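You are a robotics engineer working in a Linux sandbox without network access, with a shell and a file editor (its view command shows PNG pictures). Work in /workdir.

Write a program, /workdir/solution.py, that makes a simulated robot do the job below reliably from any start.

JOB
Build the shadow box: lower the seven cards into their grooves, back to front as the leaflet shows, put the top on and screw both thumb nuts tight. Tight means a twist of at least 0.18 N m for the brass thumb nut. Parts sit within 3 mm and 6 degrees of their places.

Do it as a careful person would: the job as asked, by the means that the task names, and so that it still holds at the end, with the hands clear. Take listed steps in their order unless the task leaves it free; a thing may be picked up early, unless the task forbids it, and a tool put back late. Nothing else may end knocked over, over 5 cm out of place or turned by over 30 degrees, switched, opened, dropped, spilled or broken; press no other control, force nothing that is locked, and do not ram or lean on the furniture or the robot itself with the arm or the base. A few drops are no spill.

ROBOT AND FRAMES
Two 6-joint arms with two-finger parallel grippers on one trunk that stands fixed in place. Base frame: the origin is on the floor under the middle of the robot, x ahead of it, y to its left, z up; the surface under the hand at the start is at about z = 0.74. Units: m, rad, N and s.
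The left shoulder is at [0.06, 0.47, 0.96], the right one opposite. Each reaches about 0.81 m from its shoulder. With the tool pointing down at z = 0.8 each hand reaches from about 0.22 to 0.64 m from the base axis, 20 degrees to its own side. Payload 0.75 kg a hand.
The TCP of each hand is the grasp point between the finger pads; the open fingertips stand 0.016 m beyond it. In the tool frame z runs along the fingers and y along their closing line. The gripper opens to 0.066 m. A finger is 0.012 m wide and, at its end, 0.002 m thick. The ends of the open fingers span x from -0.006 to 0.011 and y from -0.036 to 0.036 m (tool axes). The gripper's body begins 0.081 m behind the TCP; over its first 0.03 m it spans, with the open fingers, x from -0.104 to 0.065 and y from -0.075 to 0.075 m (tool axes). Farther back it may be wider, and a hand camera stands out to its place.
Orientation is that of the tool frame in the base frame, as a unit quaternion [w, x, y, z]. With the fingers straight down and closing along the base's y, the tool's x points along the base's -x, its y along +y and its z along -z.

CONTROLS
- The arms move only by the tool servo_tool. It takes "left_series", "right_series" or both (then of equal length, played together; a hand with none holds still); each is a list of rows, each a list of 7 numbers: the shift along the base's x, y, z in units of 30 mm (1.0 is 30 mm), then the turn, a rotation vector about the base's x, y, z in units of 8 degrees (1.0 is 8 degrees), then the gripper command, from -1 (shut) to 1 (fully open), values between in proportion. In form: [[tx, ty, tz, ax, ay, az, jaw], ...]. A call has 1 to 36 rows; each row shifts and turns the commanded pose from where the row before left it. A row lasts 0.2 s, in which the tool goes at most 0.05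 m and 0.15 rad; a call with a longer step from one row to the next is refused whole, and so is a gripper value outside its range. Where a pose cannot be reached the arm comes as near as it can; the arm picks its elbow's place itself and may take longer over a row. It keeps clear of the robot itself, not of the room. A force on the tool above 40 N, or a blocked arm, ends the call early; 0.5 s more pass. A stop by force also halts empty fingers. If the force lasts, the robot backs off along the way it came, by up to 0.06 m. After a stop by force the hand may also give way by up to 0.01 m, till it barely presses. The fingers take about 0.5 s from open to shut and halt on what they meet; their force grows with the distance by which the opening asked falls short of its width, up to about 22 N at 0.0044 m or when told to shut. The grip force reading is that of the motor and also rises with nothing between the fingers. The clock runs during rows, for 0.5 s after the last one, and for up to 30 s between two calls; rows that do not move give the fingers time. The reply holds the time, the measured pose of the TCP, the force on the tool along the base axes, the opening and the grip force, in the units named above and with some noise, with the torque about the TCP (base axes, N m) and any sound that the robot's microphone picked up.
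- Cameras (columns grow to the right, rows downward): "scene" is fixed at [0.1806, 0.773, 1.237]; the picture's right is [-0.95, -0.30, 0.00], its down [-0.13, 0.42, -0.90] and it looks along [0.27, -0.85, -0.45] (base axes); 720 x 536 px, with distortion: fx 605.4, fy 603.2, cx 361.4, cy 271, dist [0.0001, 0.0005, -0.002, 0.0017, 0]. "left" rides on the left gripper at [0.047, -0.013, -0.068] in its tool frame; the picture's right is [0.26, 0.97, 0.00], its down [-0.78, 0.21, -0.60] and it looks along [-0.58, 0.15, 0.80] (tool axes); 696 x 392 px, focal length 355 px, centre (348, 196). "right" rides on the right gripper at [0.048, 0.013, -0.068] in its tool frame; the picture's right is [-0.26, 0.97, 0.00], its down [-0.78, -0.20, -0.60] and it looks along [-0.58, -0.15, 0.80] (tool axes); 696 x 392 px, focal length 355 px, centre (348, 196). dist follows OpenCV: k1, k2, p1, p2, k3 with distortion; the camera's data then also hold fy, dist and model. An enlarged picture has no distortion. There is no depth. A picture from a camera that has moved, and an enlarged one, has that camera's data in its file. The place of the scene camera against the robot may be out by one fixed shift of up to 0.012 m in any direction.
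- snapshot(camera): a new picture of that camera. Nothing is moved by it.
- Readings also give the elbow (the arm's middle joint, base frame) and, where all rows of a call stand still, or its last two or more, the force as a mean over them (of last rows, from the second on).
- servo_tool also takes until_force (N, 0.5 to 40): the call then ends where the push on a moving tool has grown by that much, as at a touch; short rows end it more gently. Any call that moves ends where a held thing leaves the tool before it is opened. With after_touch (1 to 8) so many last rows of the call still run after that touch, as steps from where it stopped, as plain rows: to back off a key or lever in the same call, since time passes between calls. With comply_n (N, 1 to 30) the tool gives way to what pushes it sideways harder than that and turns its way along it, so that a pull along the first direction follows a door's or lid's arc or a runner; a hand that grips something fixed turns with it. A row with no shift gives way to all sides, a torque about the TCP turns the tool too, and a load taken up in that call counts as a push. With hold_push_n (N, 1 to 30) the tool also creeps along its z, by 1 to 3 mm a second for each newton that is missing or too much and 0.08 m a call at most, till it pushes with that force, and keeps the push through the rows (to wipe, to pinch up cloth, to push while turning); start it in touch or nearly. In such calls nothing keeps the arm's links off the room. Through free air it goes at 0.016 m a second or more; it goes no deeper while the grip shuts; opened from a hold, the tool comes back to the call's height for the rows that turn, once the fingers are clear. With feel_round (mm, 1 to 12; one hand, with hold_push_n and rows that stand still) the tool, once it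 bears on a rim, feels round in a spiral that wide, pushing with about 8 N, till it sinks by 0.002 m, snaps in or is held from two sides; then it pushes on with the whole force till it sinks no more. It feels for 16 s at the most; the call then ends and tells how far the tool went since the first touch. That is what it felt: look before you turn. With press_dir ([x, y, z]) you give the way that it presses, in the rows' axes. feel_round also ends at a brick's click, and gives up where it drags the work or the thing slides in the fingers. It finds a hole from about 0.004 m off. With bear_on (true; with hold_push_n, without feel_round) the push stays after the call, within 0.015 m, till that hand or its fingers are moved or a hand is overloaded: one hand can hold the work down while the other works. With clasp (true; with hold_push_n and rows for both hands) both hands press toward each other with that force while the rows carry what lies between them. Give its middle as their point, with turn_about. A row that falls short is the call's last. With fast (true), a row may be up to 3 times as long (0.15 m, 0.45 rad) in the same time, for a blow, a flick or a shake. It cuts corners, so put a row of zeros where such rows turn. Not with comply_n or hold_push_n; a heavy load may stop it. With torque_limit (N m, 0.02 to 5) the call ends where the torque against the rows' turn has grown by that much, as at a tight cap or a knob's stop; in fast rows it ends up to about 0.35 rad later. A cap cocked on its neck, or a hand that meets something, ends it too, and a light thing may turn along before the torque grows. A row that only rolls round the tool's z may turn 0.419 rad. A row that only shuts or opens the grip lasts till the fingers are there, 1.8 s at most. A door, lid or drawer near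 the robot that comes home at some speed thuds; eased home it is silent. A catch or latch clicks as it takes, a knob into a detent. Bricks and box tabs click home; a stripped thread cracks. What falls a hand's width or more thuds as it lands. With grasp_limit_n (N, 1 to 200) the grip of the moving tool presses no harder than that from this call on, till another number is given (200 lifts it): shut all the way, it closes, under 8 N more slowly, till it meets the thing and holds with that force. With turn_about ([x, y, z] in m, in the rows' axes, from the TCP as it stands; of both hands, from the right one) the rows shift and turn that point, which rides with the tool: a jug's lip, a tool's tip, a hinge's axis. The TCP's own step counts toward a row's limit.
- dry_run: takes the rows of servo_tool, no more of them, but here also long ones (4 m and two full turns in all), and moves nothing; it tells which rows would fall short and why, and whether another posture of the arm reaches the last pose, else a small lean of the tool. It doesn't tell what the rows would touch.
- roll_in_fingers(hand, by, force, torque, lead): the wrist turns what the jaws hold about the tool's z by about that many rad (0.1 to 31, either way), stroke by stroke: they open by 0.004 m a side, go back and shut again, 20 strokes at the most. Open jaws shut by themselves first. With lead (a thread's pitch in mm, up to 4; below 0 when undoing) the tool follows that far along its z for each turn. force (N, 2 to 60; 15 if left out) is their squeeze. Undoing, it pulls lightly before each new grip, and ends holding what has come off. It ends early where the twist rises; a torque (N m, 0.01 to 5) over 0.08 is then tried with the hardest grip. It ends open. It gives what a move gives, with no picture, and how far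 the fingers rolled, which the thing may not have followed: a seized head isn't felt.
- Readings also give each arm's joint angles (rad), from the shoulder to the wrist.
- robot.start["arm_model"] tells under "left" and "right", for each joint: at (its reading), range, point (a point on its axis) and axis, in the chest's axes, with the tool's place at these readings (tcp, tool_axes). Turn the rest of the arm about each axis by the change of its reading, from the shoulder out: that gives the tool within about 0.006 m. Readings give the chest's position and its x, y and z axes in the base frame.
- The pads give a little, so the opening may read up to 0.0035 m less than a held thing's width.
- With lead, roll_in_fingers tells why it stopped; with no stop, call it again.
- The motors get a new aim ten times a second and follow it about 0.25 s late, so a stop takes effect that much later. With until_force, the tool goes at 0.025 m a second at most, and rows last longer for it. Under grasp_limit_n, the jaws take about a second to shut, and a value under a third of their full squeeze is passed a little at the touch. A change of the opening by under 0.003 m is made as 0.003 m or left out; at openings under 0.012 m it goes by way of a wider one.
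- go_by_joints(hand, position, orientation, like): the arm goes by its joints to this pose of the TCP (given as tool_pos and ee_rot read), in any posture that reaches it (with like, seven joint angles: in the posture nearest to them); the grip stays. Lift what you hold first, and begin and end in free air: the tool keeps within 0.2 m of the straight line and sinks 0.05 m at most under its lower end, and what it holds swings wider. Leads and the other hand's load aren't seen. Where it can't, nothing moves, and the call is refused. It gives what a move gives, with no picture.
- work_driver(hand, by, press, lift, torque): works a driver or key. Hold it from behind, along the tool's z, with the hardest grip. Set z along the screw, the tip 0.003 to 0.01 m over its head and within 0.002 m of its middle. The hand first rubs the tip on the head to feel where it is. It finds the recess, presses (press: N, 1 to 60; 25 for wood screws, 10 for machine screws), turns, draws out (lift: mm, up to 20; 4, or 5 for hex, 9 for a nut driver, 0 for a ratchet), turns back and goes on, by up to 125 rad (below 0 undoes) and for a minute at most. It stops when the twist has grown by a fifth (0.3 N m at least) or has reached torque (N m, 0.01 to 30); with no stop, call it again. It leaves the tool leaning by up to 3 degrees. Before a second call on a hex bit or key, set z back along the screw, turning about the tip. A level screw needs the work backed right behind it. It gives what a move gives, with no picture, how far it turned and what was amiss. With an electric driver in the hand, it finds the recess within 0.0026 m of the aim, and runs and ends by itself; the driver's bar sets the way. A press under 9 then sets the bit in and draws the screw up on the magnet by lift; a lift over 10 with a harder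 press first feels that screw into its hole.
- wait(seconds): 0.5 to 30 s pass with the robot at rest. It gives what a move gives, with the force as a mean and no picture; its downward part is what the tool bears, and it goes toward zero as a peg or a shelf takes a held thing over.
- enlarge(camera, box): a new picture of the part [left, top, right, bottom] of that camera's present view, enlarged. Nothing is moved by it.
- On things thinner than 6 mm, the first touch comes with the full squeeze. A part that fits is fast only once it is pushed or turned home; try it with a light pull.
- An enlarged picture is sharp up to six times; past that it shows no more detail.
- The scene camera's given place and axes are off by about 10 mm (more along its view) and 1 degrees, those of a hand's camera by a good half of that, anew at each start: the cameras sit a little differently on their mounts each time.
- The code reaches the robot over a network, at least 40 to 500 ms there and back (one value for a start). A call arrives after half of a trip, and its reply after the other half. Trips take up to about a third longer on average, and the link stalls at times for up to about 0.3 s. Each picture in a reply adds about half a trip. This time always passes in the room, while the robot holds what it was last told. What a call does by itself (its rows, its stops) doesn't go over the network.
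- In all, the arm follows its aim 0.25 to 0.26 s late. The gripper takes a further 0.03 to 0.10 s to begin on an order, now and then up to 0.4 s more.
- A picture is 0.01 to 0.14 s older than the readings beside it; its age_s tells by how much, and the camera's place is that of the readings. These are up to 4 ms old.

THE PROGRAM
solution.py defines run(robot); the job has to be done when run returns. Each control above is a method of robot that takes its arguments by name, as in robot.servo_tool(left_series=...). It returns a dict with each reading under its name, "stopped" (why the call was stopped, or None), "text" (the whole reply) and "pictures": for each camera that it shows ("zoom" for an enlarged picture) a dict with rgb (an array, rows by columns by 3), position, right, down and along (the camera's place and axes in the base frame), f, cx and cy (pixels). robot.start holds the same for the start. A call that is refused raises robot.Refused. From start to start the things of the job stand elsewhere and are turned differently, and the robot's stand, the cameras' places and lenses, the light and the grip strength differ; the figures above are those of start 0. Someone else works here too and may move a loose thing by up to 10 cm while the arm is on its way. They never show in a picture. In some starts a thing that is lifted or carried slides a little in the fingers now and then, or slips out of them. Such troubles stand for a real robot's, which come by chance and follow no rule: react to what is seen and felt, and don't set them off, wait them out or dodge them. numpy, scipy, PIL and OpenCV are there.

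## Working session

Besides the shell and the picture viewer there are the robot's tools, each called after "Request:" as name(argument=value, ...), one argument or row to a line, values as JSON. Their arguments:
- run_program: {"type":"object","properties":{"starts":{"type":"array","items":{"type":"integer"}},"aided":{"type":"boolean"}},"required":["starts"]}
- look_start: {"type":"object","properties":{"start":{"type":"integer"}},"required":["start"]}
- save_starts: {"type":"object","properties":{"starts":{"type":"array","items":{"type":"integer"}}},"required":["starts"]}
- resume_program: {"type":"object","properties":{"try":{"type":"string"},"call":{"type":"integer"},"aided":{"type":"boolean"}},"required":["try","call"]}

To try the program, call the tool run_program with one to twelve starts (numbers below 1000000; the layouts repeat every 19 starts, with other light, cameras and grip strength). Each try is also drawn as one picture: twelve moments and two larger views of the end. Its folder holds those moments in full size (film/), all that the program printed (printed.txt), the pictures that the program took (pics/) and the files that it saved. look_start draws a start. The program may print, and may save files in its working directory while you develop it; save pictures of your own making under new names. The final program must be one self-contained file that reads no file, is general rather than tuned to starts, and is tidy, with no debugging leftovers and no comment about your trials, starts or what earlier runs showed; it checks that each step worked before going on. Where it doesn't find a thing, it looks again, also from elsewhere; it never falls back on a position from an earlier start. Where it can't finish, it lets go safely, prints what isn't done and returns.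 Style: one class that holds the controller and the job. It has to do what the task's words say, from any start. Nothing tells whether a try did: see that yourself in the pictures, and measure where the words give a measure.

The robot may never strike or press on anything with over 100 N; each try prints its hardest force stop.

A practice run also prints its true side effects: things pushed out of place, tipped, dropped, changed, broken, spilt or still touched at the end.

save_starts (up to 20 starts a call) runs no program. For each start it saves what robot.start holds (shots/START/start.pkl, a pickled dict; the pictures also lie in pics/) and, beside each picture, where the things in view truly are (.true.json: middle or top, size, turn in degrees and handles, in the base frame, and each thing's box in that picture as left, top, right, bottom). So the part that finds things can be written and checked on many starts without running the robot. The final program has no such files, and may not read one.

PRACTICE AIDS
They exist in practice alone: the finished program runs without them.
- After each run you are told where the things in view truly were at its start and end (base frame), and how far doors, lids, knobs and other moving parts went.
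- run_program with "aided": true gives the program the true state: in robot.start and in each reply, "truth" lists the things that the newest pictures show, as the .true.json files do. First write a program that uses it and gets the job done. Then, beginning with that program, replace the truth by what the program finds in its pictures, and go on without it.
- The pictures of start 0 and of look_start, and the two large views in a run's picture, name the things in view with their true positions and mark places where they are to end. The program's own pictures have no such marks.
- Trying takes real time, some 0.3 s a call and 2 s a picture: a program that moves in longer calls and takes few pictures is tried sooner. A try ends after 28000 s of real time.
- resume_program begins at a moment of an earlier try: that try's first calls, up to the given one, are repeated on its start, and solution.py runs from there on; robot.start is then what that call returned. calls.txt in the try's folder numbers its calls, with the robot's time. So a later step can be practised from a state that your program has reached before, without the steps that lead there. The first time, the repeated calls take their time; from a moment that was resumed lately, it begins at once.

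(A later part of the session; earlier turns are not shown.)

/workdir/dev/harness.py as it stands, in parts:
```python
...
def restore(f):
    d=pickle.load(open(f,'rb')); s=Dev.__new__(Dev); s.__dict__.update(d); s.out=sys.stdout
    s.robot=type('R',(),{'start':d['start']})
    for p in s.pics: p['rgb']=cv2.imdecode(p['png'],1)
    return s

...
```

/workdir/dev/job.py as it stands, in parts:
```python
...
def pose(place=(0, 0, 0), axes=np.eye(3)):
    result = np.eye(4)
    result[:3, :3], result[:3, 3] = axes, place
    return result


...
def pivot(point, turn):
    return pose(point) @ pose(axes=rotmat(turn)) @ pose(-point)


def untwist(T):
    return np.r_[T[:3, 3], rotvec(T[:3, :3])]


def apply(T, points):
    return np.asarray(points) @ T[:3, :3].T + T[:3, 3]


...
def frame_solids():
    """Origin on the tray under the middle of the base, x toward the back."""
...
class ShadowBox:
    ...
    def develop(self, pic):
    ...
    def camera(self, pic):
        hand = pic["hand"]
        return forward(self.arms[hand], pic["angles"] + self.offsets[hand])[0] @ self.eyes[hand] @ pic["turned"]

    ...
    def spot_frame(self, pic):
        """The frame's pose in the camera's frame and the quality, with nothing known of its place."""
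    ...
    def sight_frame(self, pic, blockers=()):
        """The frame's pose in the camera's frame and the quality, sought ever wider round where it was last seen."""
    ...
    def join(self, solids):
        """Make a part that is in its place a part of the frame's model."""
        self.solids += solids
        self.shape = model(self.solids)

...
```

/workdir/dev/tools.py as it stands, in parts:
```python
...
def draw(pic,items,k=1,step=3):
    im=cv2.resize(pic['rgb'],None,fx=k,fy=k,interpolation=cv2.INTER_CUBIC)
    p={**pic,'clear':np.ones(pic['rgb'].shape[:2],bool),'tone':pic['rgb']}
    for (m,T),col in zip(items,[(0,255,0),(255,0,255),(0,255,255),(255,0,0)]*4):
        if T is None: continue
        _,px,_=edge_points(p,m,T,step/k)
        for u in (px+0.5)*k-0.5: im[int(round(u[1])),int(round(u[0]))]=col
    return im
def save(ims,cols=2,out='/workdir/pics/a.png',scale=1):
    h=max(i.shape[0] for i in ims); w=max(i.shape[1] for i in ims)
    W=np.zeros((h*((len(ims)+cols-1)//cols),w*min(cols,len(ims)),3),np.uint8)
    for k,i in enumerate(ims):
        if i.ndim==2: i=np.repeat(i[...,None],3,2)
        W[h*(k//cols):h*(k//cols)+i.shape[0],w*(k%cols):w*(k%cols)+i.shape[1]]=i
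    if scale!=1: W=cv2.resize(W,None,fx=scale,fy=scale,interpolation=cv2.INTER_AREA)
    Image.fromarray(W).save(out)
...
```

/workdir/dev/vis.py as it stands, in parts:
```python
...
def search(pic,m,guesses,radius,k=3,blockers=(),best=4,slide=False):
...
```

```bash
cd /workdir && cat dev/tools.py | head -40; grep -E "eye|misses|calibrated" runs/047_start238/log.txt runs/047_start232/log.txt | cut -c1-200; for n in 235 238; do grep -B12 -A22 "fingers missed" runs/047_start$n/log.txt | grep -vE "evidence|examine" | cut -c1-190; echo; done
```

```text
import sys; sys.path.insert(0,'/workdir/dev')
from harness import *
import glob
from PIL import Image
def draw(pic,items,k=1,step=3):
    im=cv2.resize(pic['rgb'],None,fx=k,fy=k,interpolation=cv2.INTER_CUBIC)
    p={**pic,'clear':np.ones(pic['rgb'].shape[:2],bool),'tone':pic['rgb']}
    for (m,T),col in zip(items,[(0,255,0),(255,0,255),(0,255,255),(255,0,0)]*4):
        if T is None: continue
        _,px,_=edge_points(p,m,T,step/k)
        for u in (px+0.5)*k-0.5: im[int(round(u[1])),int(round(u[0]))]=col
    return im
def save(ims,cols=2,out='/workdir/pics/a.png',scale=1):
    h=max(i.shape[0] for i in ims); w=max(i.shape[1] for i in ims)
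    W=np.zeros((h*((len(ims)+cols-1)//cols),w*min(cols,len(ims)),3),np.uint8)
    for k,i in enumerate(ims):
        if i.ndim==2: i=np.repeat(i[...,None],3,2)
        W[h*(k//cols):h*(k//cols)+i.shape[0],w*(k%cols):w*(k%cols)+i.shape[1]]=i
    if scale!=1: W=cv2.resize(W,None,fx=scale,fy=scale,interpolation=cv2.INTER_AREA)
    Image.fromarray(W).save(out)
def truth(s,name):
    for T in [p['truth'] for p in s.pics[::-1]]+[s.start.get('truth')]:
        f=[t for t in T or [] if name in t['name']]
        if f: return f
    return []
def sil(pic,m,T):
    mask=np.zeros(pic['rgb'].shape[:2],np.uint8)
    for V in m['hulls']:
        C=apply(T,V)
        cv2.fillConvexPoly(mask,cv2.convexHull(np.int32(project(pic,C)*8)),1,shift=3)
    return mask
runs/047_start238/log.txt:  2   4.0 eye left 0.972
runs/047_start238/log.txt:  4   6.4 eye right 0.964
runs/047_start238/log.txt: 20  41.5 misses [1.53 0.14 1.18 1.33 0.19 0.4 ]
runs/047_start238/log.txt: 20  41.5 calibrated [0.11 0.26 0.4  0.14 0.34] [554.35   1.15 747.13] -1.206
runs/047_start232/log.txt:  2   2.2 eye left 0.958
runs/047_start232/log.txt:  4   4.5 eye right 0.965
runs/047_start232/log.txt: 17  28.8 misses [2.19 0.1  2.78 0.7  0.1  0.06]
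runs/047_start232/log.txt: 17  28.8 calibrated [2.37 0.1  0.17 0.07 0.04] [500.41   5.32 745.04] -0.275
runs/047_start232/log.txt: 25  40.6 eye left 0.938
runs/047_start232/log.txt: 27  44.6 eye right 0.953
runs/047_start232/log.txt: 40  66.3 misses [0.25 0.15 0.26 0.15 0.12 0.12]
runs/047_start232/log.txt: 40  66.3 calibrated [0.25 0.15 0.26 0.15 0.12 0.12] [501.33   5.33 744.78] -0.28
220 402.9   mv right [ 396. -299.  971.] [5. 7. 6.] err [-1.3 -0.8 -4. ] 1.0deg st 0.439 F [-1.8, -0.2, -2.9] op 0.0661
221 402.9 find nut 0.897 [ 509.17 -299.17  744.73   -0.      0.     -0.  ]
223 407.9   mv right [ 514. -300.  808.] [-15.   0.   0.] err [-3.8 -1.6 -3.1] 0.7deg st 0.487 F [-3.5, -1.7, -0.7] op 0.0661
224 407.9 nut 0.915 [-0.42  0.58 -0.26 -0.17 -0.03 -0.  ] [ 1.19  3.52 59.93] in frame [  80.41 -302.27   -0.3 ]
225 409.7   mv right [ 513. -299.  782.] [-15.   0.   0.] err [-1.5 -0.3 -0.2] 0.1deg st 0.485 F [0.0, 0.2, 0.3] op 0.0422
226 411.3   mv right [ 513. -299.  762.] [-15.   0.   0.] err [-0.4  0.6 -0.7] 0.1deg st 0.484 F [-1.9, -0.5, -1.0] op 0.0422
227 412.4 TROUBLE putting the right nut on the fingers missed it
227 412.4 STEP putting the right nut on
230 416.2   mv left [ 332.  149. 1016.] [-65. -27.  -7.] err [-0.5  0.3 -1.7] 0.2deg st 0.412 F [0.0, -0.2, 0.2] op 0.0654
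233 420.1   mv right [ 514. -298.  813.] [-15.   0.  -0.] err [ 0.7 -0.7 -2.6] 0.3deg st 0.488 F [2.4, 0.7, -2.8] op 0.0201
234 421.6   mv left [332. 149. 955.] [-65. -26.  -7.] err [-1.   0.2 -0.4] 0.2deg st 0.382 F [-2.9, 2.8, -2.5] op 0.0654
235 421.6 frame 0.706 [-0.23 -0.35  0.06 -0.04 -0.03 -0.  ]
236 421.6 frame 0.715 [-0.05 -0.01 -0.11 -0.01 -0.   -0.01]
236 421.6 nut on 0.238
237 426.5   mv left [ 304.   15. 1072.] [-5. -7.  6.] err [ 3.1 -3.1 -6.6] 2.1deg st 0.592 F [-8.7, 14.2, -9.2] op 0.0654
238 426.5 find nut 0 None
239 430.3   mv right [ 396. -299.  971.] [5. 7. 6.] err [5.8 2.8 4.3] 0.7deg st 0.438 F [8.1, 3.0, 3.0] op 0.0661
240 430.3 find nut 0.881 [ 548.58 -234.6   744.74   -0.      0.      0.  ]
242 433.6   mv right [ 436. -234.  971.] [5. 7. 6.] err [-2.2 -2.2 -1.9] 0.3deg st 0.495 F [-7.4, -4.4, -4.9] op 0.0661
243 433.6 find nut 0.919 [ 548.64 -234.79  744.73    0.      0.      0.  ]
245 438.9   mv left [331. 149. 955.] [-65. -26.  -7.] err [-1.4  2.5  6.6] 1.6deg st 0.382 F [-0.5, -0.8, -1.4] op 0.0654
246 442.4   mv right [ 553. -236.  808.] [-15.   0.   0.] err [-3.9 -1.9 -5.8] 0.9deg st 0.547 F [0.1, -0.5, -0.5] op 0.0661
247 442.4 nut 0.911 [-0.24  0.7  -0.44 -0.41  0.04 -0.  ] [ 0.86  4.17 57.44] in frame [ 120.95 -238.22   -0.71]

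314 490.3   mv right [ 472. -331.  973.] [5. 7. 6.] err [-1.2 -0.5 -4. ] 1.0deg st 0.494 F [1.0, -0.7, -0.7] op 0.066
315 490.3 find nut 0.793 [ 584.69 -331.07  746.92   -0.      0.     -0.  ]
317 494.5   mv right [ 578. -329.  810.] [-15.  -3. -10.] err [-3.4  1.4 -1.9] 0.7deg st 0.510 F [10.1, 3.6, -0.2] op 0.066
318 494.5 nut 0.912 [ 0.73  0.93 -0.35 -0.31  0.03 -0.  ] [ 0.3   0.99 62.84] in frame [ 154.53 -342.71   -8.05]
319 496.0   mv right [ 586. -330.  786.] [-15.  -3. -10.] err [-3.1 -1.9 -2. ] 0.3deg st 0.516 F [-6.9, -1.6, -0.2] op 0.042
320 497.2   mv right [ 586. -330.  786.] [-15.  -3. -10.] err [ 0.4 -0.3 -0.3] 0.2deg st 0.516 F [-9.3, -2.4, -1.4] op 0.042
321 498.6   mv right [ 586. -330.  766.] [-15.  -3. -10.] err [ 0.5 -0.6 -0. ] 0.2deg st 0.515 F [-0.7, 1.2, -1.3] op 0.042
322 500.1 TROUBLE putting the right nut on the fingers missed it
322 500.1 STEP putting the right nut on
325 503.4   mv left [ 362.  169. 1023.] [-65. -27.  -7.] err [-0.9  0.5 -0.8] 0.5deg st 0.423 F [1.0, -0.4, -0.6] op 0.0655
328 506.7   mv right [ 588. -330.  816.] [-15.  -3. -10.] err [-0.1  0.5 -1.4] 0.4deg st 0.518 F [-0.4, -0.3, -1.9] op 0.02
329 508.3   mv left [359. 171. 956.] [-65. -26.  -7.] err [-0.2 -0.1 -0.1] 0.3deg st 0.388 F [3.8, -2.5, 2.7] op 0.0655
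330 508.3 frame 0.753 [-1.41 -0.26  0.34 -0.03  0.01 -0.08]
331 508.3 frame 0.764 [ 0.01  0.02  0.03  0.01 -0.01 -0.01]
331 508.3 nut on 0.155
332 512.6   mv left [ 331.   34. 1073.] [-5. -7.  6.] err [ 2.4 -2.1 -7.4] 2.1deg st 0.591 F [-5.2, 5.7, -6.1] op 0.0655
333 512.6 find nut 0 None
334 516.1   mv right [ 471. -331.  973.] [5. 7. 6.] err [4.9 1.9 4.6] 0.7deg st 0.494 F [4.6, -0.1, 0.2] op 0.066
335 516.1 find nut 0.619 [ 511.35 -352.8   747.67   -0.12   -0.43   -0.  ]
337 518.7   mv right [ 398. -353.  974.] [5. 7. 6.] err [2.8 1.2 5.8] 0.7deg st 0.426 F [6.4, 1.7, 1.9] op 0.066
338 518.7 find nut 0.754 [ 511.48 -352.71  746.91   -0.      0.     -0.  ]
340 523.3   mv left [358. 171. 956.] [-65. -26.  -7.] err [-2.   1.3  7.5] 2.1deg st 0.387 F [5.5, -3.8, 2.5] op 0.0655
341 526.6   mv right [ 505. -351.  810.] [-15.  -3. -10.] err [-5.9 -1.2 -4. ] 0.6deg st 0.434 F [0.0, 1.5, -0.8] op 0.066
342 526.6 nut 0.893 [ 0.83  0.85 -0.81 -0.33 -0.03  0.  ] [-2.6   4.14 61.53] in frame [  85.72 -369.25   -6.3 ]
```

```bash
cd /workdir && awk '/STEP tightening the right/{p=1} /STEP tightening the left/{p=0} p' runs/047_start238/log.txt | grep -E " nut 0| box |height|twist|STOP" | cut -c1-150 | head -90
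```

```text
361 554.5 nut 0.905 [ -9.9    6.25 -10.11   2.61   1.27   0.  ] [-14.53   6.86  43.76] in frame [-9.9  73.25 93.49]
366 563.8 nut 0.855 [ 0.66 -1.97  2.19 -0.64  1.86  0.  ] [ 0.05 -5.07 59.81] in frame [  0.66 -68.97 105.79]
366 563.8 box 0.585 [ 0.16 -1.49 -0.07 -0.31  0.45 -0.87]
375 574.4 nut 0.82 [ 0.01 -1.7   3.75 -0.1  -0.29  0.  ] [ 0.66 -1.56 11.86] in frame [  0.01 -68.7  107.35]
375 574.4 box 0.644 [-0.45 -1.61  2.02 -0.36 -0.    0.47]
380 579.7 nut 0.827 [-0.15 -1.78  3.66 -0.07 -0.16 -0.  ] [ 0.89  1.   21.76] in frame [ -0.15 -68.78 107.26]
380 579.7 box 0.674 [ 0.01 -1.71  2.17 -0.32 -0.04 -0.08]
380 579.7 height 5.852
383 586.0 nut 0.881 [-0.54 -1.89  1.34 -0.31 -0.27 -0.  ] [ 2.43  0.5  30.25] in frame [ -0.54 -68.89 104.94]
383 586.0 box 0.699 [-0.32 -1.86  0.25 -0.36 -0.15 -0.02]
387 589.9 nut 0.841 [ 0.44 -1.04  1.92 -0.13 -0.44 -0.  ] [ 0.38 -0.38 20.3 ] in frame [  0.44 -68.04 105.52]
387 589.9 box 0.684 [ 0.93 -0.87  0.81 -0.29 -0.32  0.01]
387 589.9 height 4.485
390 596.9 nut 0.856 [-0.74 -3.49  0.85 -0.21 -0.3  -0.  ] [ 3.74  0.85 30.18] in frame [ -0.74 -70.49 104.45]
390 596.9 box 0.685 [-0.32 -3.43  0.34 -0.37 -0.13 -0.1 ]
395 602.4 nut 0.83 [-0.02 -0.9   1.32  0.36 -0.09  0.01] [ 0.04  0.71 21.17] in frame [ -0.02 -67.9  104.92]
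395 602.4 box 0.679 [ 0.53 -0.92  0.73 -0.36 -0.29  0.01]
395 602.4 height 3.874
398 607.8 nut 0.853 [-0.31 -1.16  0.61 -0.09 -0.39  0.  ] [ 2.43  1.11 31.63] in frame [ -0.31 -68.16 104.21]
398 607.8 box 0.681 [ 0.2  -0.96  0.5  -0.3  -0.08 -0.34]
403 612.9 nut 0.834 [ 0.11 -1.25  0.37  0.07  0.03 -0.  ] [ 1.02 -0.66 19.26] in frame [  0.11 -68.25 103.97]
403 612.9 box 0.672 [ 0.21 -1.25  0.04 -0.4  -0.21  0.19]
403 612.9 height 3.278
406 619.2 nut 0.841 [-0.87 -1.02 -0.34 -0.    0.11 -0.  ] [ 0.66 -0.22 24.72] in frame [ -0.87 -68.02 103.26]
406 619.2 box 0.636 [-0.19 -0.88 -0.36 -0.34  0.09 -0.55]
410 623.2 nut 0.805 [-0.14 -0.82  0.1   0.02 -0.35  0.  ] [ 1.67 -0.94 19.35] in frame [ -0.14 -67.82 103.7 ]
410 623.2 box 0.657 [-0.3  -0.88 -0.2  -0.48  0.05  0.17]
410 623.2 height 2.936
413 628.9 nut 0.843 [-0.61 -0.07 -0.81 -0.   -0.03 -0.  ] [ 0.77  0.21 26.52] in frame [ -0.61 -67.07 102.79]
413 628.9 box 0.666 [ 0.04 -0.03 -0.33 -0.35 -0.01 -0.42]
416 631.7 nut 0.821 [-0.07 -0.78 -0.53  0.02 -0.02 -0.  ] [ 0.62  0.12 18.23] in frame [ -0.07 -67.78 103.07]
416 631.7 box 0.667 [-0.16 -0.67 -0.36 -0.39  0.03  0.22]
416 631.7 height 2.405
419 637.6 nut 0.816 [-0.54 -1.11 -1.42 -0.48  0.06 -0.03] [ 1.26  0.53 24.48] in frame [ -0.54 -68.11 102.18]
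419 637.6 box 0.656 [-0.01 -1.09 -0.83 -0.45  0.03 -0.23]
424 642.8 nut 0.828 [-0.41 -0.57 -1.14 -0.01 -0.14  0.  ] [-0.43 -1.29 17.22] in frame [ -0.41 -67.57 102.46]
424 642.8 box 0.649 [-0.55 -0.45 -0.39 -0.35 -0.01  0.21]
429 648.1 nut 0.838 [-0.08 -1.06 -1.63 -0.33  0.02 -0.03] [ 1.37  1.66 21.65] in frame [ -0.08 -68.06 101.97]
429 648.1 box 0.655 [ 0.05 -0.86 -0.94 -0.35  0.05 -0.11]
429 648.1 height 1.67
432 653.9 nut 0.851 [ 2.13 -0.54 -1.45 -0.25 -0.06 -0.  ] [ 2.24  0.05 27.22] in frame [  2.13 -67.54 102.15]
432 653.9 box 0.655 [ 1.86 -0.69 -0.02 -0.56 -0.4   0.51]
437 659.1 nut 0.823 [ 0.61 -1.05 -1.62  0.01 -0.04 -0.  ] [ 0.43 -1.57 21.37] in frame [  0.61 -68.05 101.98]
437 659.1 box 0.682 [ 0.47 -1.1  -0.21 -0.5  -0.21  0.48]
437 659.1 height 1.214
440 666.1 nut 0.831 [-1.47 -1.2  -2.42 -0.3   0.16 -0.  ] [ 1.63  1.36 28.99] in frame [ -1.47 -68.2  101.18]
440 666.1 box 0.643 [-0.53 -1.17 -0.95 -0.5   0.23 -0.77]
444 670.0 nut 0.837 [-0.18 -0.69 -1.94 -0.05 -0.16  0.  ] [ 0.13  0.2  19.2 ] in frame [ -0.18 -67.69 101.66]
444 670.0 box 0.648 [-0.27 -0.64 -0.25 -0.44 -0.17  0.2 ]
444 670.0 height 0.896
447 677.1 nut 0.856 [-1.35 -1.23 -2.43  0.05 -0.14 -0.  ] [ 0.04 -0.49 21.32] in frame [ -1.35 -68.23 101.17]
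447 677.1 box 0.636 [-0.32 -1.16 -0.29 -0.39  0.02 -0.77]
447 677.1 height 0.69
450 684.0 nut 0.809 [-0.16 -1.32 -2.75 -0.11  0.23 -0.  ] [-0.56 -0.02 23.07] in frame [ -0.16 -68.32 100.85]
450 684.0 box 0.56 [ 0.07  0.26 -1.18  0.09 -0.13  0.25]
455 689.2 nut 0.848 [-0.07 -0.63 -1.78  0.04 -0.13  0.  ] [-0.16 -1.01 16.75] in frame [ -0.07 -67.63 101.82]
455 689.2 box 0.626 [ 0.13 -0.67  0.58 -0.48 -0.09  0.05]
457 690.7 nut 0.844 [-0.17 -1.11 -2.9   0.04 -0.26 -0.  ] [ 0.09 -1.16 20.87] in frame [ -0.17 -68.11 100.7 ]
457 690.7 box 0.636 [ 0.15 -1.07 -0.36 -0.42 -0.1  -0.09]
457 690.7 height 0.129
460 697.9 nut 0.826 [ 0.47 -1.27 -3.18 -0.13 -0.08  0.  ] [ 1.32  0.76 27.7 ] in frame [  0.47 -68.27 100.42]
460 697.9 box 0.624 [ 0.73 -1.24 -0.39 -0.46 -0.   -0.03]
465 703.1 nut 0.82 [-0.69 -0.66 -3.29 -0.07 -0.02 -0.  ] [ 1.8   1.24 23.24] in frame [ -0.69 -67.66 100.31]
465 703.1 box 0.635 [-0.84 -0.81 -0.54 -0.55 -0.11  0.12]
468 705.9 nut 0.861 [ 0.6  -0.99 -3.31  0.12 -0.03 -0.  ] [ 0.46 -0.66 19.75] in frame [  0.6  -67.99 100.29]
468 705.9 box 0.641 [ 0.69 -0.89 -0.46 -0.41 -0.08  0.03]
468 705.9 height -0.313
471 713.6 nut 0.817 [-3.32 -0.28 -3.76  0.32  0.01  0.01] [ 1.04  2.64 26.65] in frame [ -3.32 -67.28  99.84]
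471 713.6 box 0.621 [-1.56 -0.39 -0.42 -0.42  0.09 -1.4 ]
476 719.0 nut 0.797 [-0.51 -0.94 -3.52  0.05 -0.    0.  ] [ 1.65  0.72 22.94] in frame [ -0.51 -67.94 100.08]
476 719.0 box 0.642 [-0.33 -0.79 -0.34 -0.38 -0.17  0.02]
481 724.1 nut 0.836 [ 0.58 -0.88 -3.69  0.08 -0.16  0.  ] [ 1.12 -0.04 20.73] in frame [  0.58 -67.88  99.91]
481 724.1 box 0.632 [ 0.76 -0.81 -0.74 -0.44  0.    0.03]
481 724.1 height -0.63
482 725.9    servo_tool STOP stopped in row 3 (right hand): the torque grew by the amount asked; the commanded pose is now the measured one ['stopped 
483 727.0 twist 0.102 0.023 -0.45 33.1
484 728.2 twist 0.23 0.023 -0.417 32.8
485 729.4 twist 0.301 0.023 -0.384 32.8
486 730.6 twist 0.321 0.023 -0.343 33.4
```

```bash
cd /workdir && head -32 runs/047_start238/log.txt | cut -c1-170; cat > /tmp/sv.py <<'E'
import sys; sys.path.insert(0,'/workdir/dev')
from tools import *
run=sys.argv[1]
s=restore(f'/workdir/runs/{run}/log.pkl')
s.solids,s.shape=frame_solids(),FRAME
ims=[]
for p in s.pics[2:int(sys.argv[2])]:
    pic=s.develop(dict(p))
    if p['frame'] is None: T,q=s.spot_frame(pic)
    else:
        s.frame=p['frame']; T,q=s.sight_frame(pic)
    print(p['hand'],p['call'],q, None if T is None else untwist(s.camera(pic)@T)*[1e3,1e3,1e3,57,57,57])
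    ims.append(draw(pic,[(FRAME,T)]))
save(ims,2)
E
python3 /tmp/sv.py 047_start238 10
```

```text
  0   0.0 STEP finding the parts
  1   4.0   mv left [ 301.  240. 1013.] [-5. -7.  1.] err [-1.7  1.  -1.5] 1.6deg st 0.405 F [-2.0, 2.0, -1.7] op 0.066
  2   4.0 eye left 0.972
  3   6.4   mv right [ 300. -280. 1013.] [5. 7. 1.] err [ 0.1 -1.2  1.6] 0.3deg st 0.387 F [2.5, 1.4, 0.5] op 0.066
  4   6.4 eye right 0.964
  5   9.0   mv left [306.  75. 997.] [-35.  -8.   0.] err [ 0.4  1.1 -6.5] 0.6deg st 0.500 F [-1.0, 1.4, -2.2] op 0.066
  7  11.4   mv right [ 305. -116.  997.] [35.  8.  0.] err [ 0.2 -1.7 -5.7] 0.7deg st 0.471 F [-1.8, -2.7, -3.0] op 0.066
  8  11.4 frame [np.float64(0.62), np.float64(0.76)]
  9  15.0   mv right [ 300. -261. 1000.] [0. 0. 0.] err [-1.6  2.3  6.1] 0.9deg st 0.399 F [5.4, 4.6, 4.1] op 0.066
 10  17.2   mv left [407.  19. 930.] [-16. -10. -13.] err [-0.5  0.8 -4.1] 0.9deg st 0.541 F [-3.3, 4.1, -2.4] op 0.066
 11  17.2 frame 0.54
 12  23.4   mv left [483. 147. 902.] [-72. -25.  -3.] err [-0.8  0.7  1.4] 2.5deg st 0.492 F [-8.1, 5.0, -2.5] op 0.066
 13  23.4 frame 0.299
 14  29.1   mv left [424.  85. 916.] [-41. -17. -11.] err [ 0.2 -0.9  1.1] 1.3deg st 0.483 F [-1.0, -0.3, -2.2] op 0.066
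 15  29.1 frame 0.501
 16  34.9   mv left [ 300.  247. 1000.] [0. 0. 0.] err [ 3.2 -1.7  8.3] 1.5deg st 0.406 F [3.5, -1.7, 1.4] op 0.066
 17  37.7   mv right [406. -33. 930.] [ 16.   9. -13.] err [ -1.4  -3.1 -11.3] 1.3deg st 0.531 F [-5.8, -7.3, -3.5] op 0.066
 18  37.7 frame 0.779
 19  41.5   mv right [ 483. -161.  902.] [72. 25. -4.] err [-1.6  1.8  2.4] 2.5deg st 0.485 F [-0.2, -0.2, -0.5] op 0.066
 20  41.5 frame 0.712
 20  41.5 misses [1.53 0.14 1.18 1.33 0.19 0.4 ]
 20  41.5 calibrated [0.11 0.26 0.4  0.14 0.34] [554.35   1.15 747.13] -1.206
 21  44.9   mv left [419. 212. 991.] [-13.  -7.  -1.] err [-0.5  0.6 -5.4] 1.2deg st 0.482 F [-2.8, 1.3, -3.1] op 0.066
 23  48.7   mv right [ 410. -210.  992.] [13.  7. -1.] err [4.4 0.3 4. ] 1.6deg st 0.477 F [5.8, 3.6, 3.8] op 0.066
 24  48.7 yellow 0.549 [634.83 189.74 746.38] [ 0.04 -0.19 -2.11]
 24  48.7 pink 0.574 [455.18 192.48 747.02] [ 0.43 -2.65 -1.05]
 24  48.7 purple 0.719 [ 570.45 -189.94  746.44] [-0.05  0.06 -0.91]
 24  48.7 blue 0.604 [575.4  190.65 745.53] [ 0.04 -0.49 -1.59]
 24  48.7 teal 0.575 [ 630.18 -190.95  745.75] [ 0.3  -0.32 -0.52]
 24  48.7 green 0.655 [516.49 191.9  745.06] [ 0.06 -2.53 -1.18]
 24  48.7 black 0.739 [ 510.72 -188.54  745.89] [-0.03 -0.29 -1.15]
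 24  48.7 top 0.835 [491.32 318.49 759.13] [-4.47 -5.4  91.49]
left 6 0.6136045974693483 [556.44  -2.48 753.17  -0.02   0.3   -0.8 ]
right 8 0.7525094899870414 [554.61   1.28 746.94   0.05  -0.09  -1.22]
left 11 0.7745513941859604 [556.44   0.87 746.87  -0.07  -2.54  -1.34]
left 13 0.33754962737565986 [557.4   -0.92 739.06   2.3   -1.5   -1.2 ]
left 15 0.5000608602749159 [553.82   1.52 747.43   0.1    0.13  -1.03]
right 18 0.778020868731137 [554.25   1.07 747.24  -0.06  -0.    -1.32]
right 20 0.7196683530682458 [554.72   1.81 746.76   0.09  -0.19  -1.15]
left 22 0.8391410591344131 [558.68   6.24 744.77   0.46  -2.71  -0.88]
```

View /workdir/pics/a.png

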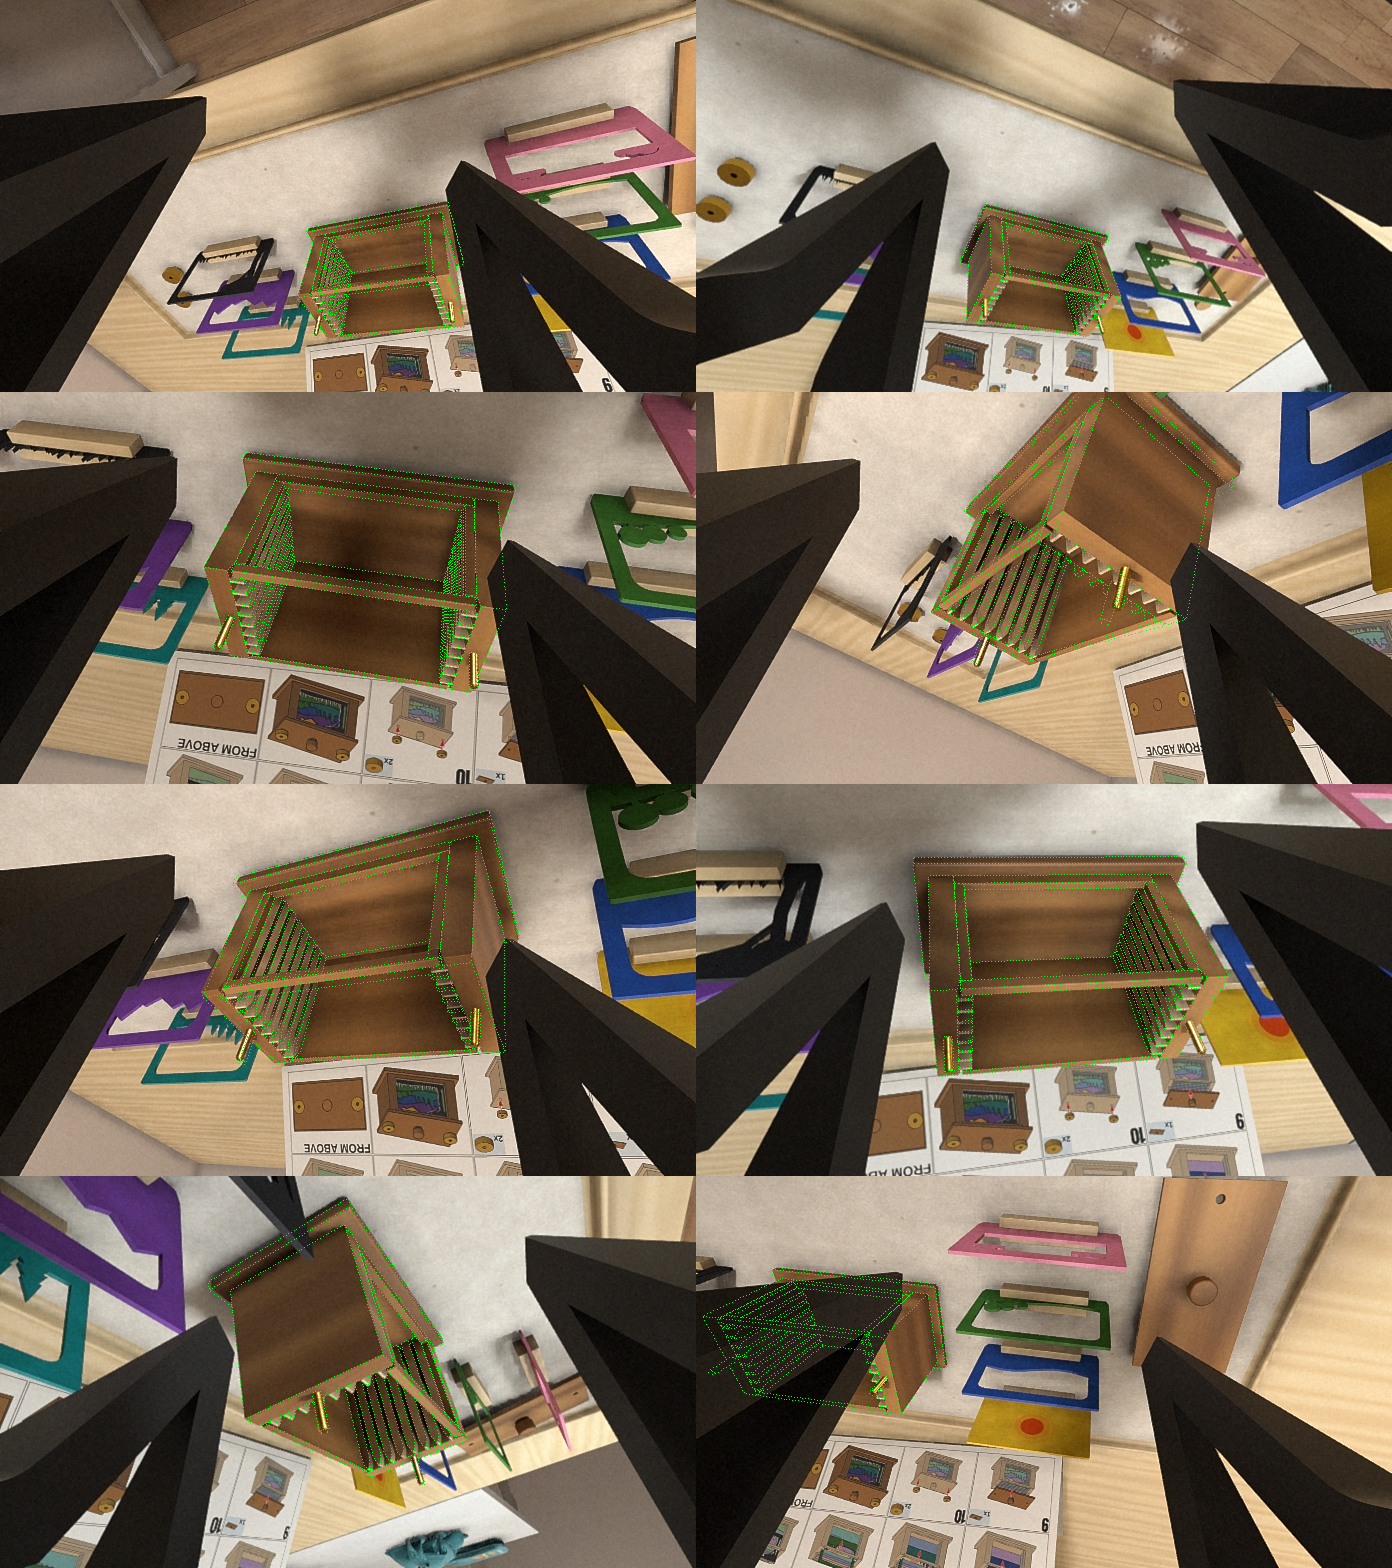

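```bash
cd /workdir && cat > /tmp/st.py <<'E'
import glob,re,numpy as np
Q=[];S=[];F=[];B=[]
for f in sorted(glob.glob('runs/03[5-9]_start*/log.txt')+glob.glob('runs/04*_start*/log.txt')):
    L=open(f).read().split('\n'); q=[]; mis=None; first=None; cal=None; fr=[]
    for l in L:
        m=re.search(r' frame ([\d.]+)$',l)
        if m and cal is None: q.append(float(m.group(1)))
        if ' frame [' in l and 'float' in l and first is None: first=[float(x) for x in re.findall(r'\(([\d.]+)\)',l)]
        if ' misses ' in l and mis is None: mis=[float(x) for x in l.split('[')[1].strip(']').split()]
        if ' calibrated ' in l and cal is None: cal=l
        m=re.search(r' frame ([\d.]+) \[(.*)\]',l)
        if m: fr.append([float(m.group(1))]+[float(x) for x in m.group(2).split()])
        m=re.search(r' box ([\d.]+) \[(.*)\]',l)
        if m: B.append([float(m.group(1))]+[float(x) for x in m.group(2).split()])
    if mis is None: continue
    Q+=q; F+=fr; S+=first or []
    fr=np.array(fr)
    tilt=np.hypot(fr[:,4],fr[:,5]).max() if len(fr) else 0
    if max(mis)>0.6 or min(q)<0.6 or tilt>1.3: print(f[5:-8],first,q,mis,'tilt %.1f'%tilt)
bins=[0,.3,.4,.5,.55,.6,.65,.7,.75,.8,1]
print(bins); print('first',np.histogram(S,bins)[0]); print('survey',np.histogram(Q,bins)[0]); print('later',np.histogram(np.array(F)[:,0],bins)[0]); print('box',np.histogram(np.array(B)[:,0],bins)[0])
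E
python3 /tmp/st.py; nproc
```

```text
037_start106 [0.79, 0.8] [0.714, 0.735, 0.731, 0.785] [0.13, 0.2, 0.14, 0.16, 0.17, 0.11] tilt 5.5
037_start112 [0.67, 0.77] [0.726, 0.755, 0.697, 0.764] [1.36, 0.46, 0.37, 0.31, 0.35, 0.23] tilt 3.0
037_start115 [0.61, 0.74] [0.592, 0.712, 0.689, 0.739] [0.17, 0.09, 0.2, 0.19, 0.15, 0.1] tilt 3.0
038_start112 [0.83, 0.79] [0.728, 0.753, 0.709, 0.769] [0.12, 0.59, 0.26, 0.18, 0.47, 0.25] tilt 6.7
038_start115 [0.59, 0.74] [0.599, 0.706, 0.697, 0.74] [0.47, 0.11, 0.51, 0.28, 0.21, 0.15] tilt 7.7
038_start117 [0.82, 0.81] [0.735, 0.725, 0.703, 0.759] [0.19, 0.22, 0.17, 0.19, 0.14, 0.29] tilt 3.1
038_start118 [0.64, 0.85] [0.731, 0.742, 0.73, 0.778] [2.57, 0.24, 0.22, 0.23, 0.22, 0.19] tilt 0.5
038_start119 [0.63, 0.82] [0.747, 0.469, 0.493, 0.47, 0.778, 0.739, 0.76] [2.42, 0.21, 0.2, 0.4, 0.18, 0.15] tilt 2.6
038_start121 [0.59, 0.83] [0.729, 0.728, 0.702, 0.767] [2.23, 0.13, 0.31, 0.22, 0.16, 0.2] tilt 0.5
038_start132 [0.8, 0.69] [0.691, 0.725, 0.569, 0.661] [0.38, 0.39, 0.4, 0.36, 0.32, 0.33] tilt 0.7
039_start118 [0.65, 0.84] [0.724, 0.734, 0.736, 0.775] [2.63, 0.38, 0.3, 0.22, 0.37, 0.27] tilt 0.6
039_start123 [0.65, 0.8] [0.595, 0.662, 0.701, 0.75] [0.24, 0.2, 0.14, 0.32, 0.24, 0.27] tilt 0.3
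039_start127 [0.8, 0.67] [0.704, 0.728, 0.569, 0.655] [0.54, 0.23, 0.38, 0.28, 0.19, 0.25] tilt 0.4
040_start140 [0.57, 0.83] [0.448, 0.682, 0.764, 0.712, 0.772] [1.4, 0.22, 0.18, 0.2, 0.19, 0.38] tilt 0.3
040_start145 [0.82, 0.65] [0.744, 0.752, 0.737, 0.763] [0.28, 2.05, 0.24, 0.22, 0.19, 0.37] tilt 0.6
040_start149 [0.73, 0.78] [0.73, 0.758, 0.731, 0.765] [0.26, 0.08, 0.2, 0.18, 0.2, 0.35] tilt 1.8
040_start151 [0.81, 0.72] [0.705, 0.713, 0.576, 0.696] [0.28, 0.4, 0.29, 0.3, 0.26, 0.26] tilt 0.3
041_start153 [0.68, 0.59] [0.683, 0.74, 0.587, 0.634] [0.2, 0.16, 0.13, 0.15, 0.17, 0.22] tilt 0.6
041_start160 [0.74, 0.69] [0.667, 0.735, 0.616, 0.665] [0.44, 0.19, 0.38, 0.17, 0.23, 0.23] tilt 1.3
042_start182 [0.73, 0.82] [0.672, 0.692, 0.728, 0.763] [0.13, 0.35, 0.11, 0.04, 0.35, 0.25] tilt 1.4
045_start210 [0.58, 0.78] [0.582, 0.672, 0.717, 0.766] [0.26, 0.19, 0.18, 0.17, 0.22, 0.08] tilt 0.4
046_start220 [0.75, 0.66] [0.678, 0.707, 0.635, 0.715] [0.21, 0.79, 0.28, 0.13, 0.46, 0.32] tilt 0.5
046_start225 [0.57, 0.61] [0.714, 0.444, 0.818, 0.588, 0.67] [2.15, 0.37, 0.31, 0.22, 0.24, 0.3] tilt 0.6
046_start226 [0.75, 0.79] [0.623, 0.685, 0.733, 0.753] [0.09, 0.71, 0.23, 0.12, 0.56, 0.23] tilt 0.4
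047_start232 [0.68, 0.84] [0.552, 0.772, 0.726, 0.762] [2.19, 0.1, 2.78, 0.7, 0.1, 0.06] tilt 0.8
047_start233 [0.59, 0.78] [0.646, 0.683, 0.693, 0.728] [2.51, 0.19, 0.18, 0.26, 0.12, 0.16] tilt 0.5
047_start238 [0.62, 0.76] [0.54, 0.299, 0.501, 0.779, 0.712] [1.53, 0.14, 1.18, 1.33, 0.19, 0.4] tilt 2.6
047_start241 [0.85, 0.84] [0.756, 0.774, 0.721, 0.754] [0.27, 0.13, 0.27, 0.22, 0.15, 0.36] tilt 1.4
[0, 0.3, 0.4, 0.5, 0.55, 0.6, 0.65, 0.7, 0.75, 0.8, 1]
first [ 0  0  0  0  8  8 24 30 71 64]
survey [  1   0   5   2  10  20  84 197  97   3]
later [   0    0    8    3   24  128  415  968 1238  557]
2Traceback (most recent call last):
  File "/tmp/st.py", line 21, in <module>
    print(bins); print('first',np.histogram(S,bins)[0]); print('survey',np.histogram(Q,bins)[0]); print('later',np.histogram(np.array(F)[:,0],bins)[0]); print('box',np.histogram(np.array(B)[:,0],bins)[0])
                                                                                                                                                                                  ~~~~~~~~^^^
ValueError: setting an array element with a sequence. The requested array has an inhomogeneous shape after 1 dimensions. The detected shape was (4114,) + inhomogeneous part.
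```

```bash
cd /workdir && cat > /tmp/pol.py <<'E'
import sys,time; sys.path.insert(0,'/workdir/dev')
from tools import *
from multiprocessing import Pool
cv2.setNumThreads(1)
def polish(pic,shape,T,quality,A,far,lik):
    for _ in range(4):
        middle=apply(T,[0,0,0.05])
        guesses=[pose(middle*f)@pivot(middle,np.array(turn)*DEG)@T for f in far for turn in product((-A,0,A),repeat=3)]
        T2,q,_=fit(pic,shape,guesses,0.02*pic['f'],ROUGH,likeliest=lik)
        if q<quality+0.02: break
        T,quality=T2,q
    return T,quality
def one(run):
    s=restore(f'/workdir/runs/{run}/log.pkl'); s.solids,s.shape=frame_solids(),FRAME
    out=[]
    end=[int(l.split()[0]) for l in open(f'/workdir/runs/{run}/log.txt') if ' misses ' in l][0]
    fin=dict(s.offsets); 
    for p in [p for p in s.pics[2:] if p['call']<=end]:
        s.offsets={h:np.zeros(6) for h in SIDE}
        pic=s.develop(dict(p))
        if p['frame'] is None: T,q=s.spot_frame(pic)
        else:
            s.frame=p['frame']; T,q=s.sight_frame(pic)
        if T is None: out.append('none'); continue
        r='%s %.2f'%(p['hand'][0],q)
        if q<0.74:
            for A,far,lik in ((3,(-.03,0,.03),6),(4,(0,),27)):
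                t=time.time(); T2,q2=polish(pic,FRAME,T,q,A,far,lik); r+=' >%.2f(%.0f° %.1fs)'%(q2,norm(untwist(inv(T)@T2)[3:])/DEG,time.time()-t)
        out.append(r)
    return run,out
with Pool(2) as P:
    for run,out in P.imap(one,sys.argv[1:]): print(run,' | '.join(out),flush=True)
E
OMP_NUM_THREADS=1 timeout 570 python3 /tmp/pol.py 047_start238 047_start232 047_start233 046_start225 046_start220 040_start145 040_start140 039_start118 038_start119 038_start121 038_start132 041_start153
```

```text
047_start238 l 0.76 | r 0.75 | l 0.77 | l 0.75 | l 0.85 | r 0.78 | r 0.72 >0.72(0° 0.3s) >0.72(0° 0.8s)
047_start232 l 0.68 >0.83(3° 0.5s) >0.83(3° 1.2s) | r 0.84 | l 0.78 | l 0.77 | r 0.73 >0.73(0° 0.4s) >0.73(0° 1.1s) | r 0.76
047_start233 l 0.59 >0.71(3° 0.5s) >0.72(3° 1.1s) | r 0.78 | l 0.65 >0.65(0° 0.3s) >0.65(0° 0.7s) | l 0.68 >0.68(0° 0.3s) >0.68(0° 0.8s) | r 0.69 >0.69(0° 0.4s) >0.69(0° 0.9s) | r 0.73 >0.73(0° 0.3s) >0.73(0° 0.8s)
046_start225 l 0.63 >0.71(1° 0.4s) >0.71(1° 0.9s) | r 0.61 >0.61(0° 0.2s) >0.61(0° 0.6s) | l 0.71 >0.71(0° 0.4s) >0.71(0° 0.9s) | l 0.72 >0.72(0° 0.4s) >0.72(0° 1.1s) | l 0.82 | r 0.59 >0.59(0° 0.5s) >0.59(0° 1.2s) | r 0.67 >0.67(0° 0.4s) >0.67(0° 0.9s)
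046_start220 l 0.75 | r 0.66 >0.66(0° 0.2s) >0.66(0° 0.5s) | l 0.68 >0.68(0° 0.4s) >0.68(0° 0.8s) | l 0.71 >0.71(0° 0.4s) >0.71(0° 1.0s) | r 0.64 >0.64(0° 0.3s) >0.64(0° 0.9s) | r 0.71 >0.71(0° 0.4s) >0.71(0° 0.9s)
040_start145 l 0.82 | r 0.83 | l 0.74 | l 0.75 | r 0.52 >0.74(3° 0.7s) >0.74(3° 1.9s) | r 0.76
040_start140 l 0.74 | r 0.83 | l 0.67 >0.67(0° 0.4s) >0.67(0° 0.9s) | l 0.68 >0.68(0° 0.3s) >0.68(0° 0.8s) | l 0.76 | r 0.71 >0.71(0° 0.4s) >0.71(0° 0.9s) | r 0.77
039_start118 l 0.64 >0.80(3° 0.4s) >0.80(3° 1.0s) | r 0.84 | l 0.73 >0.73(0° 0.3s) >0.73(0° 0.9s) | l 0.73 >0.73(0° 0.3s) >0.73(0° 0.8s) | r 0.74 >0.74(0° 0.4s) >0.74(0° 1.0s) | r 0.77
038_start119 l 0.63 >0.82(3° 0.5s) >0.82(3° 1.1s) | r 0.82 | l 0.75 | l 0.72 >0.72(0° 0.4s) >0.72(0° 0.9s) | l 0.83 | l 0.80 | l 0.78 | r 0.74 | r 0.76
038_start121 l 0.59 >0.81(2° 0.5s) >0.81(2° 1.2s) | r 0.83 | l 0.73 >0.73(0° 0.4s) >0.73(0° 0.9s) | l 0.73 >0.73(0° 0.4s) >0.73(0° 0.9s) | r 0.70 >0.70(0° 0.4s) >0.70(0° 0.9s) | r 0.77
038_start132 l 0.72 >0.80(0° 0.5s) >0.80(0° 1.2s) | r 0.69 >0.69(0° 0.2s) >0.69(0° 0.5s) | l 0.69 >0.69(0° 0.3s) >0.69(0° 0.9s) | l 0.72 >0.72(0° 0.3s) >0.72(0° 0.8s) | r 0.57 >0.57(0° 0.4s) >0.57(0° 1.0s) | r 0.66 >0.66(0° 0.4s) >0.66(0° 1.0s)
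041_start153 l 0.69 >0.69(0° 0.2s) >0.69(0° 0.4s) | r 0.59 >0.59(0° 0.2s) >0.59(0° 0.5s) | l 0.68 >0.68(0° 0.4s) >0.68(0° 1.0s) | l 0.74 | r 0.59 >0.59(0° 0.4s) >0.59(0° 0.9s) | r 0.63 >0.63(0° 0.4s) >0.63(0° 0.9s)
```

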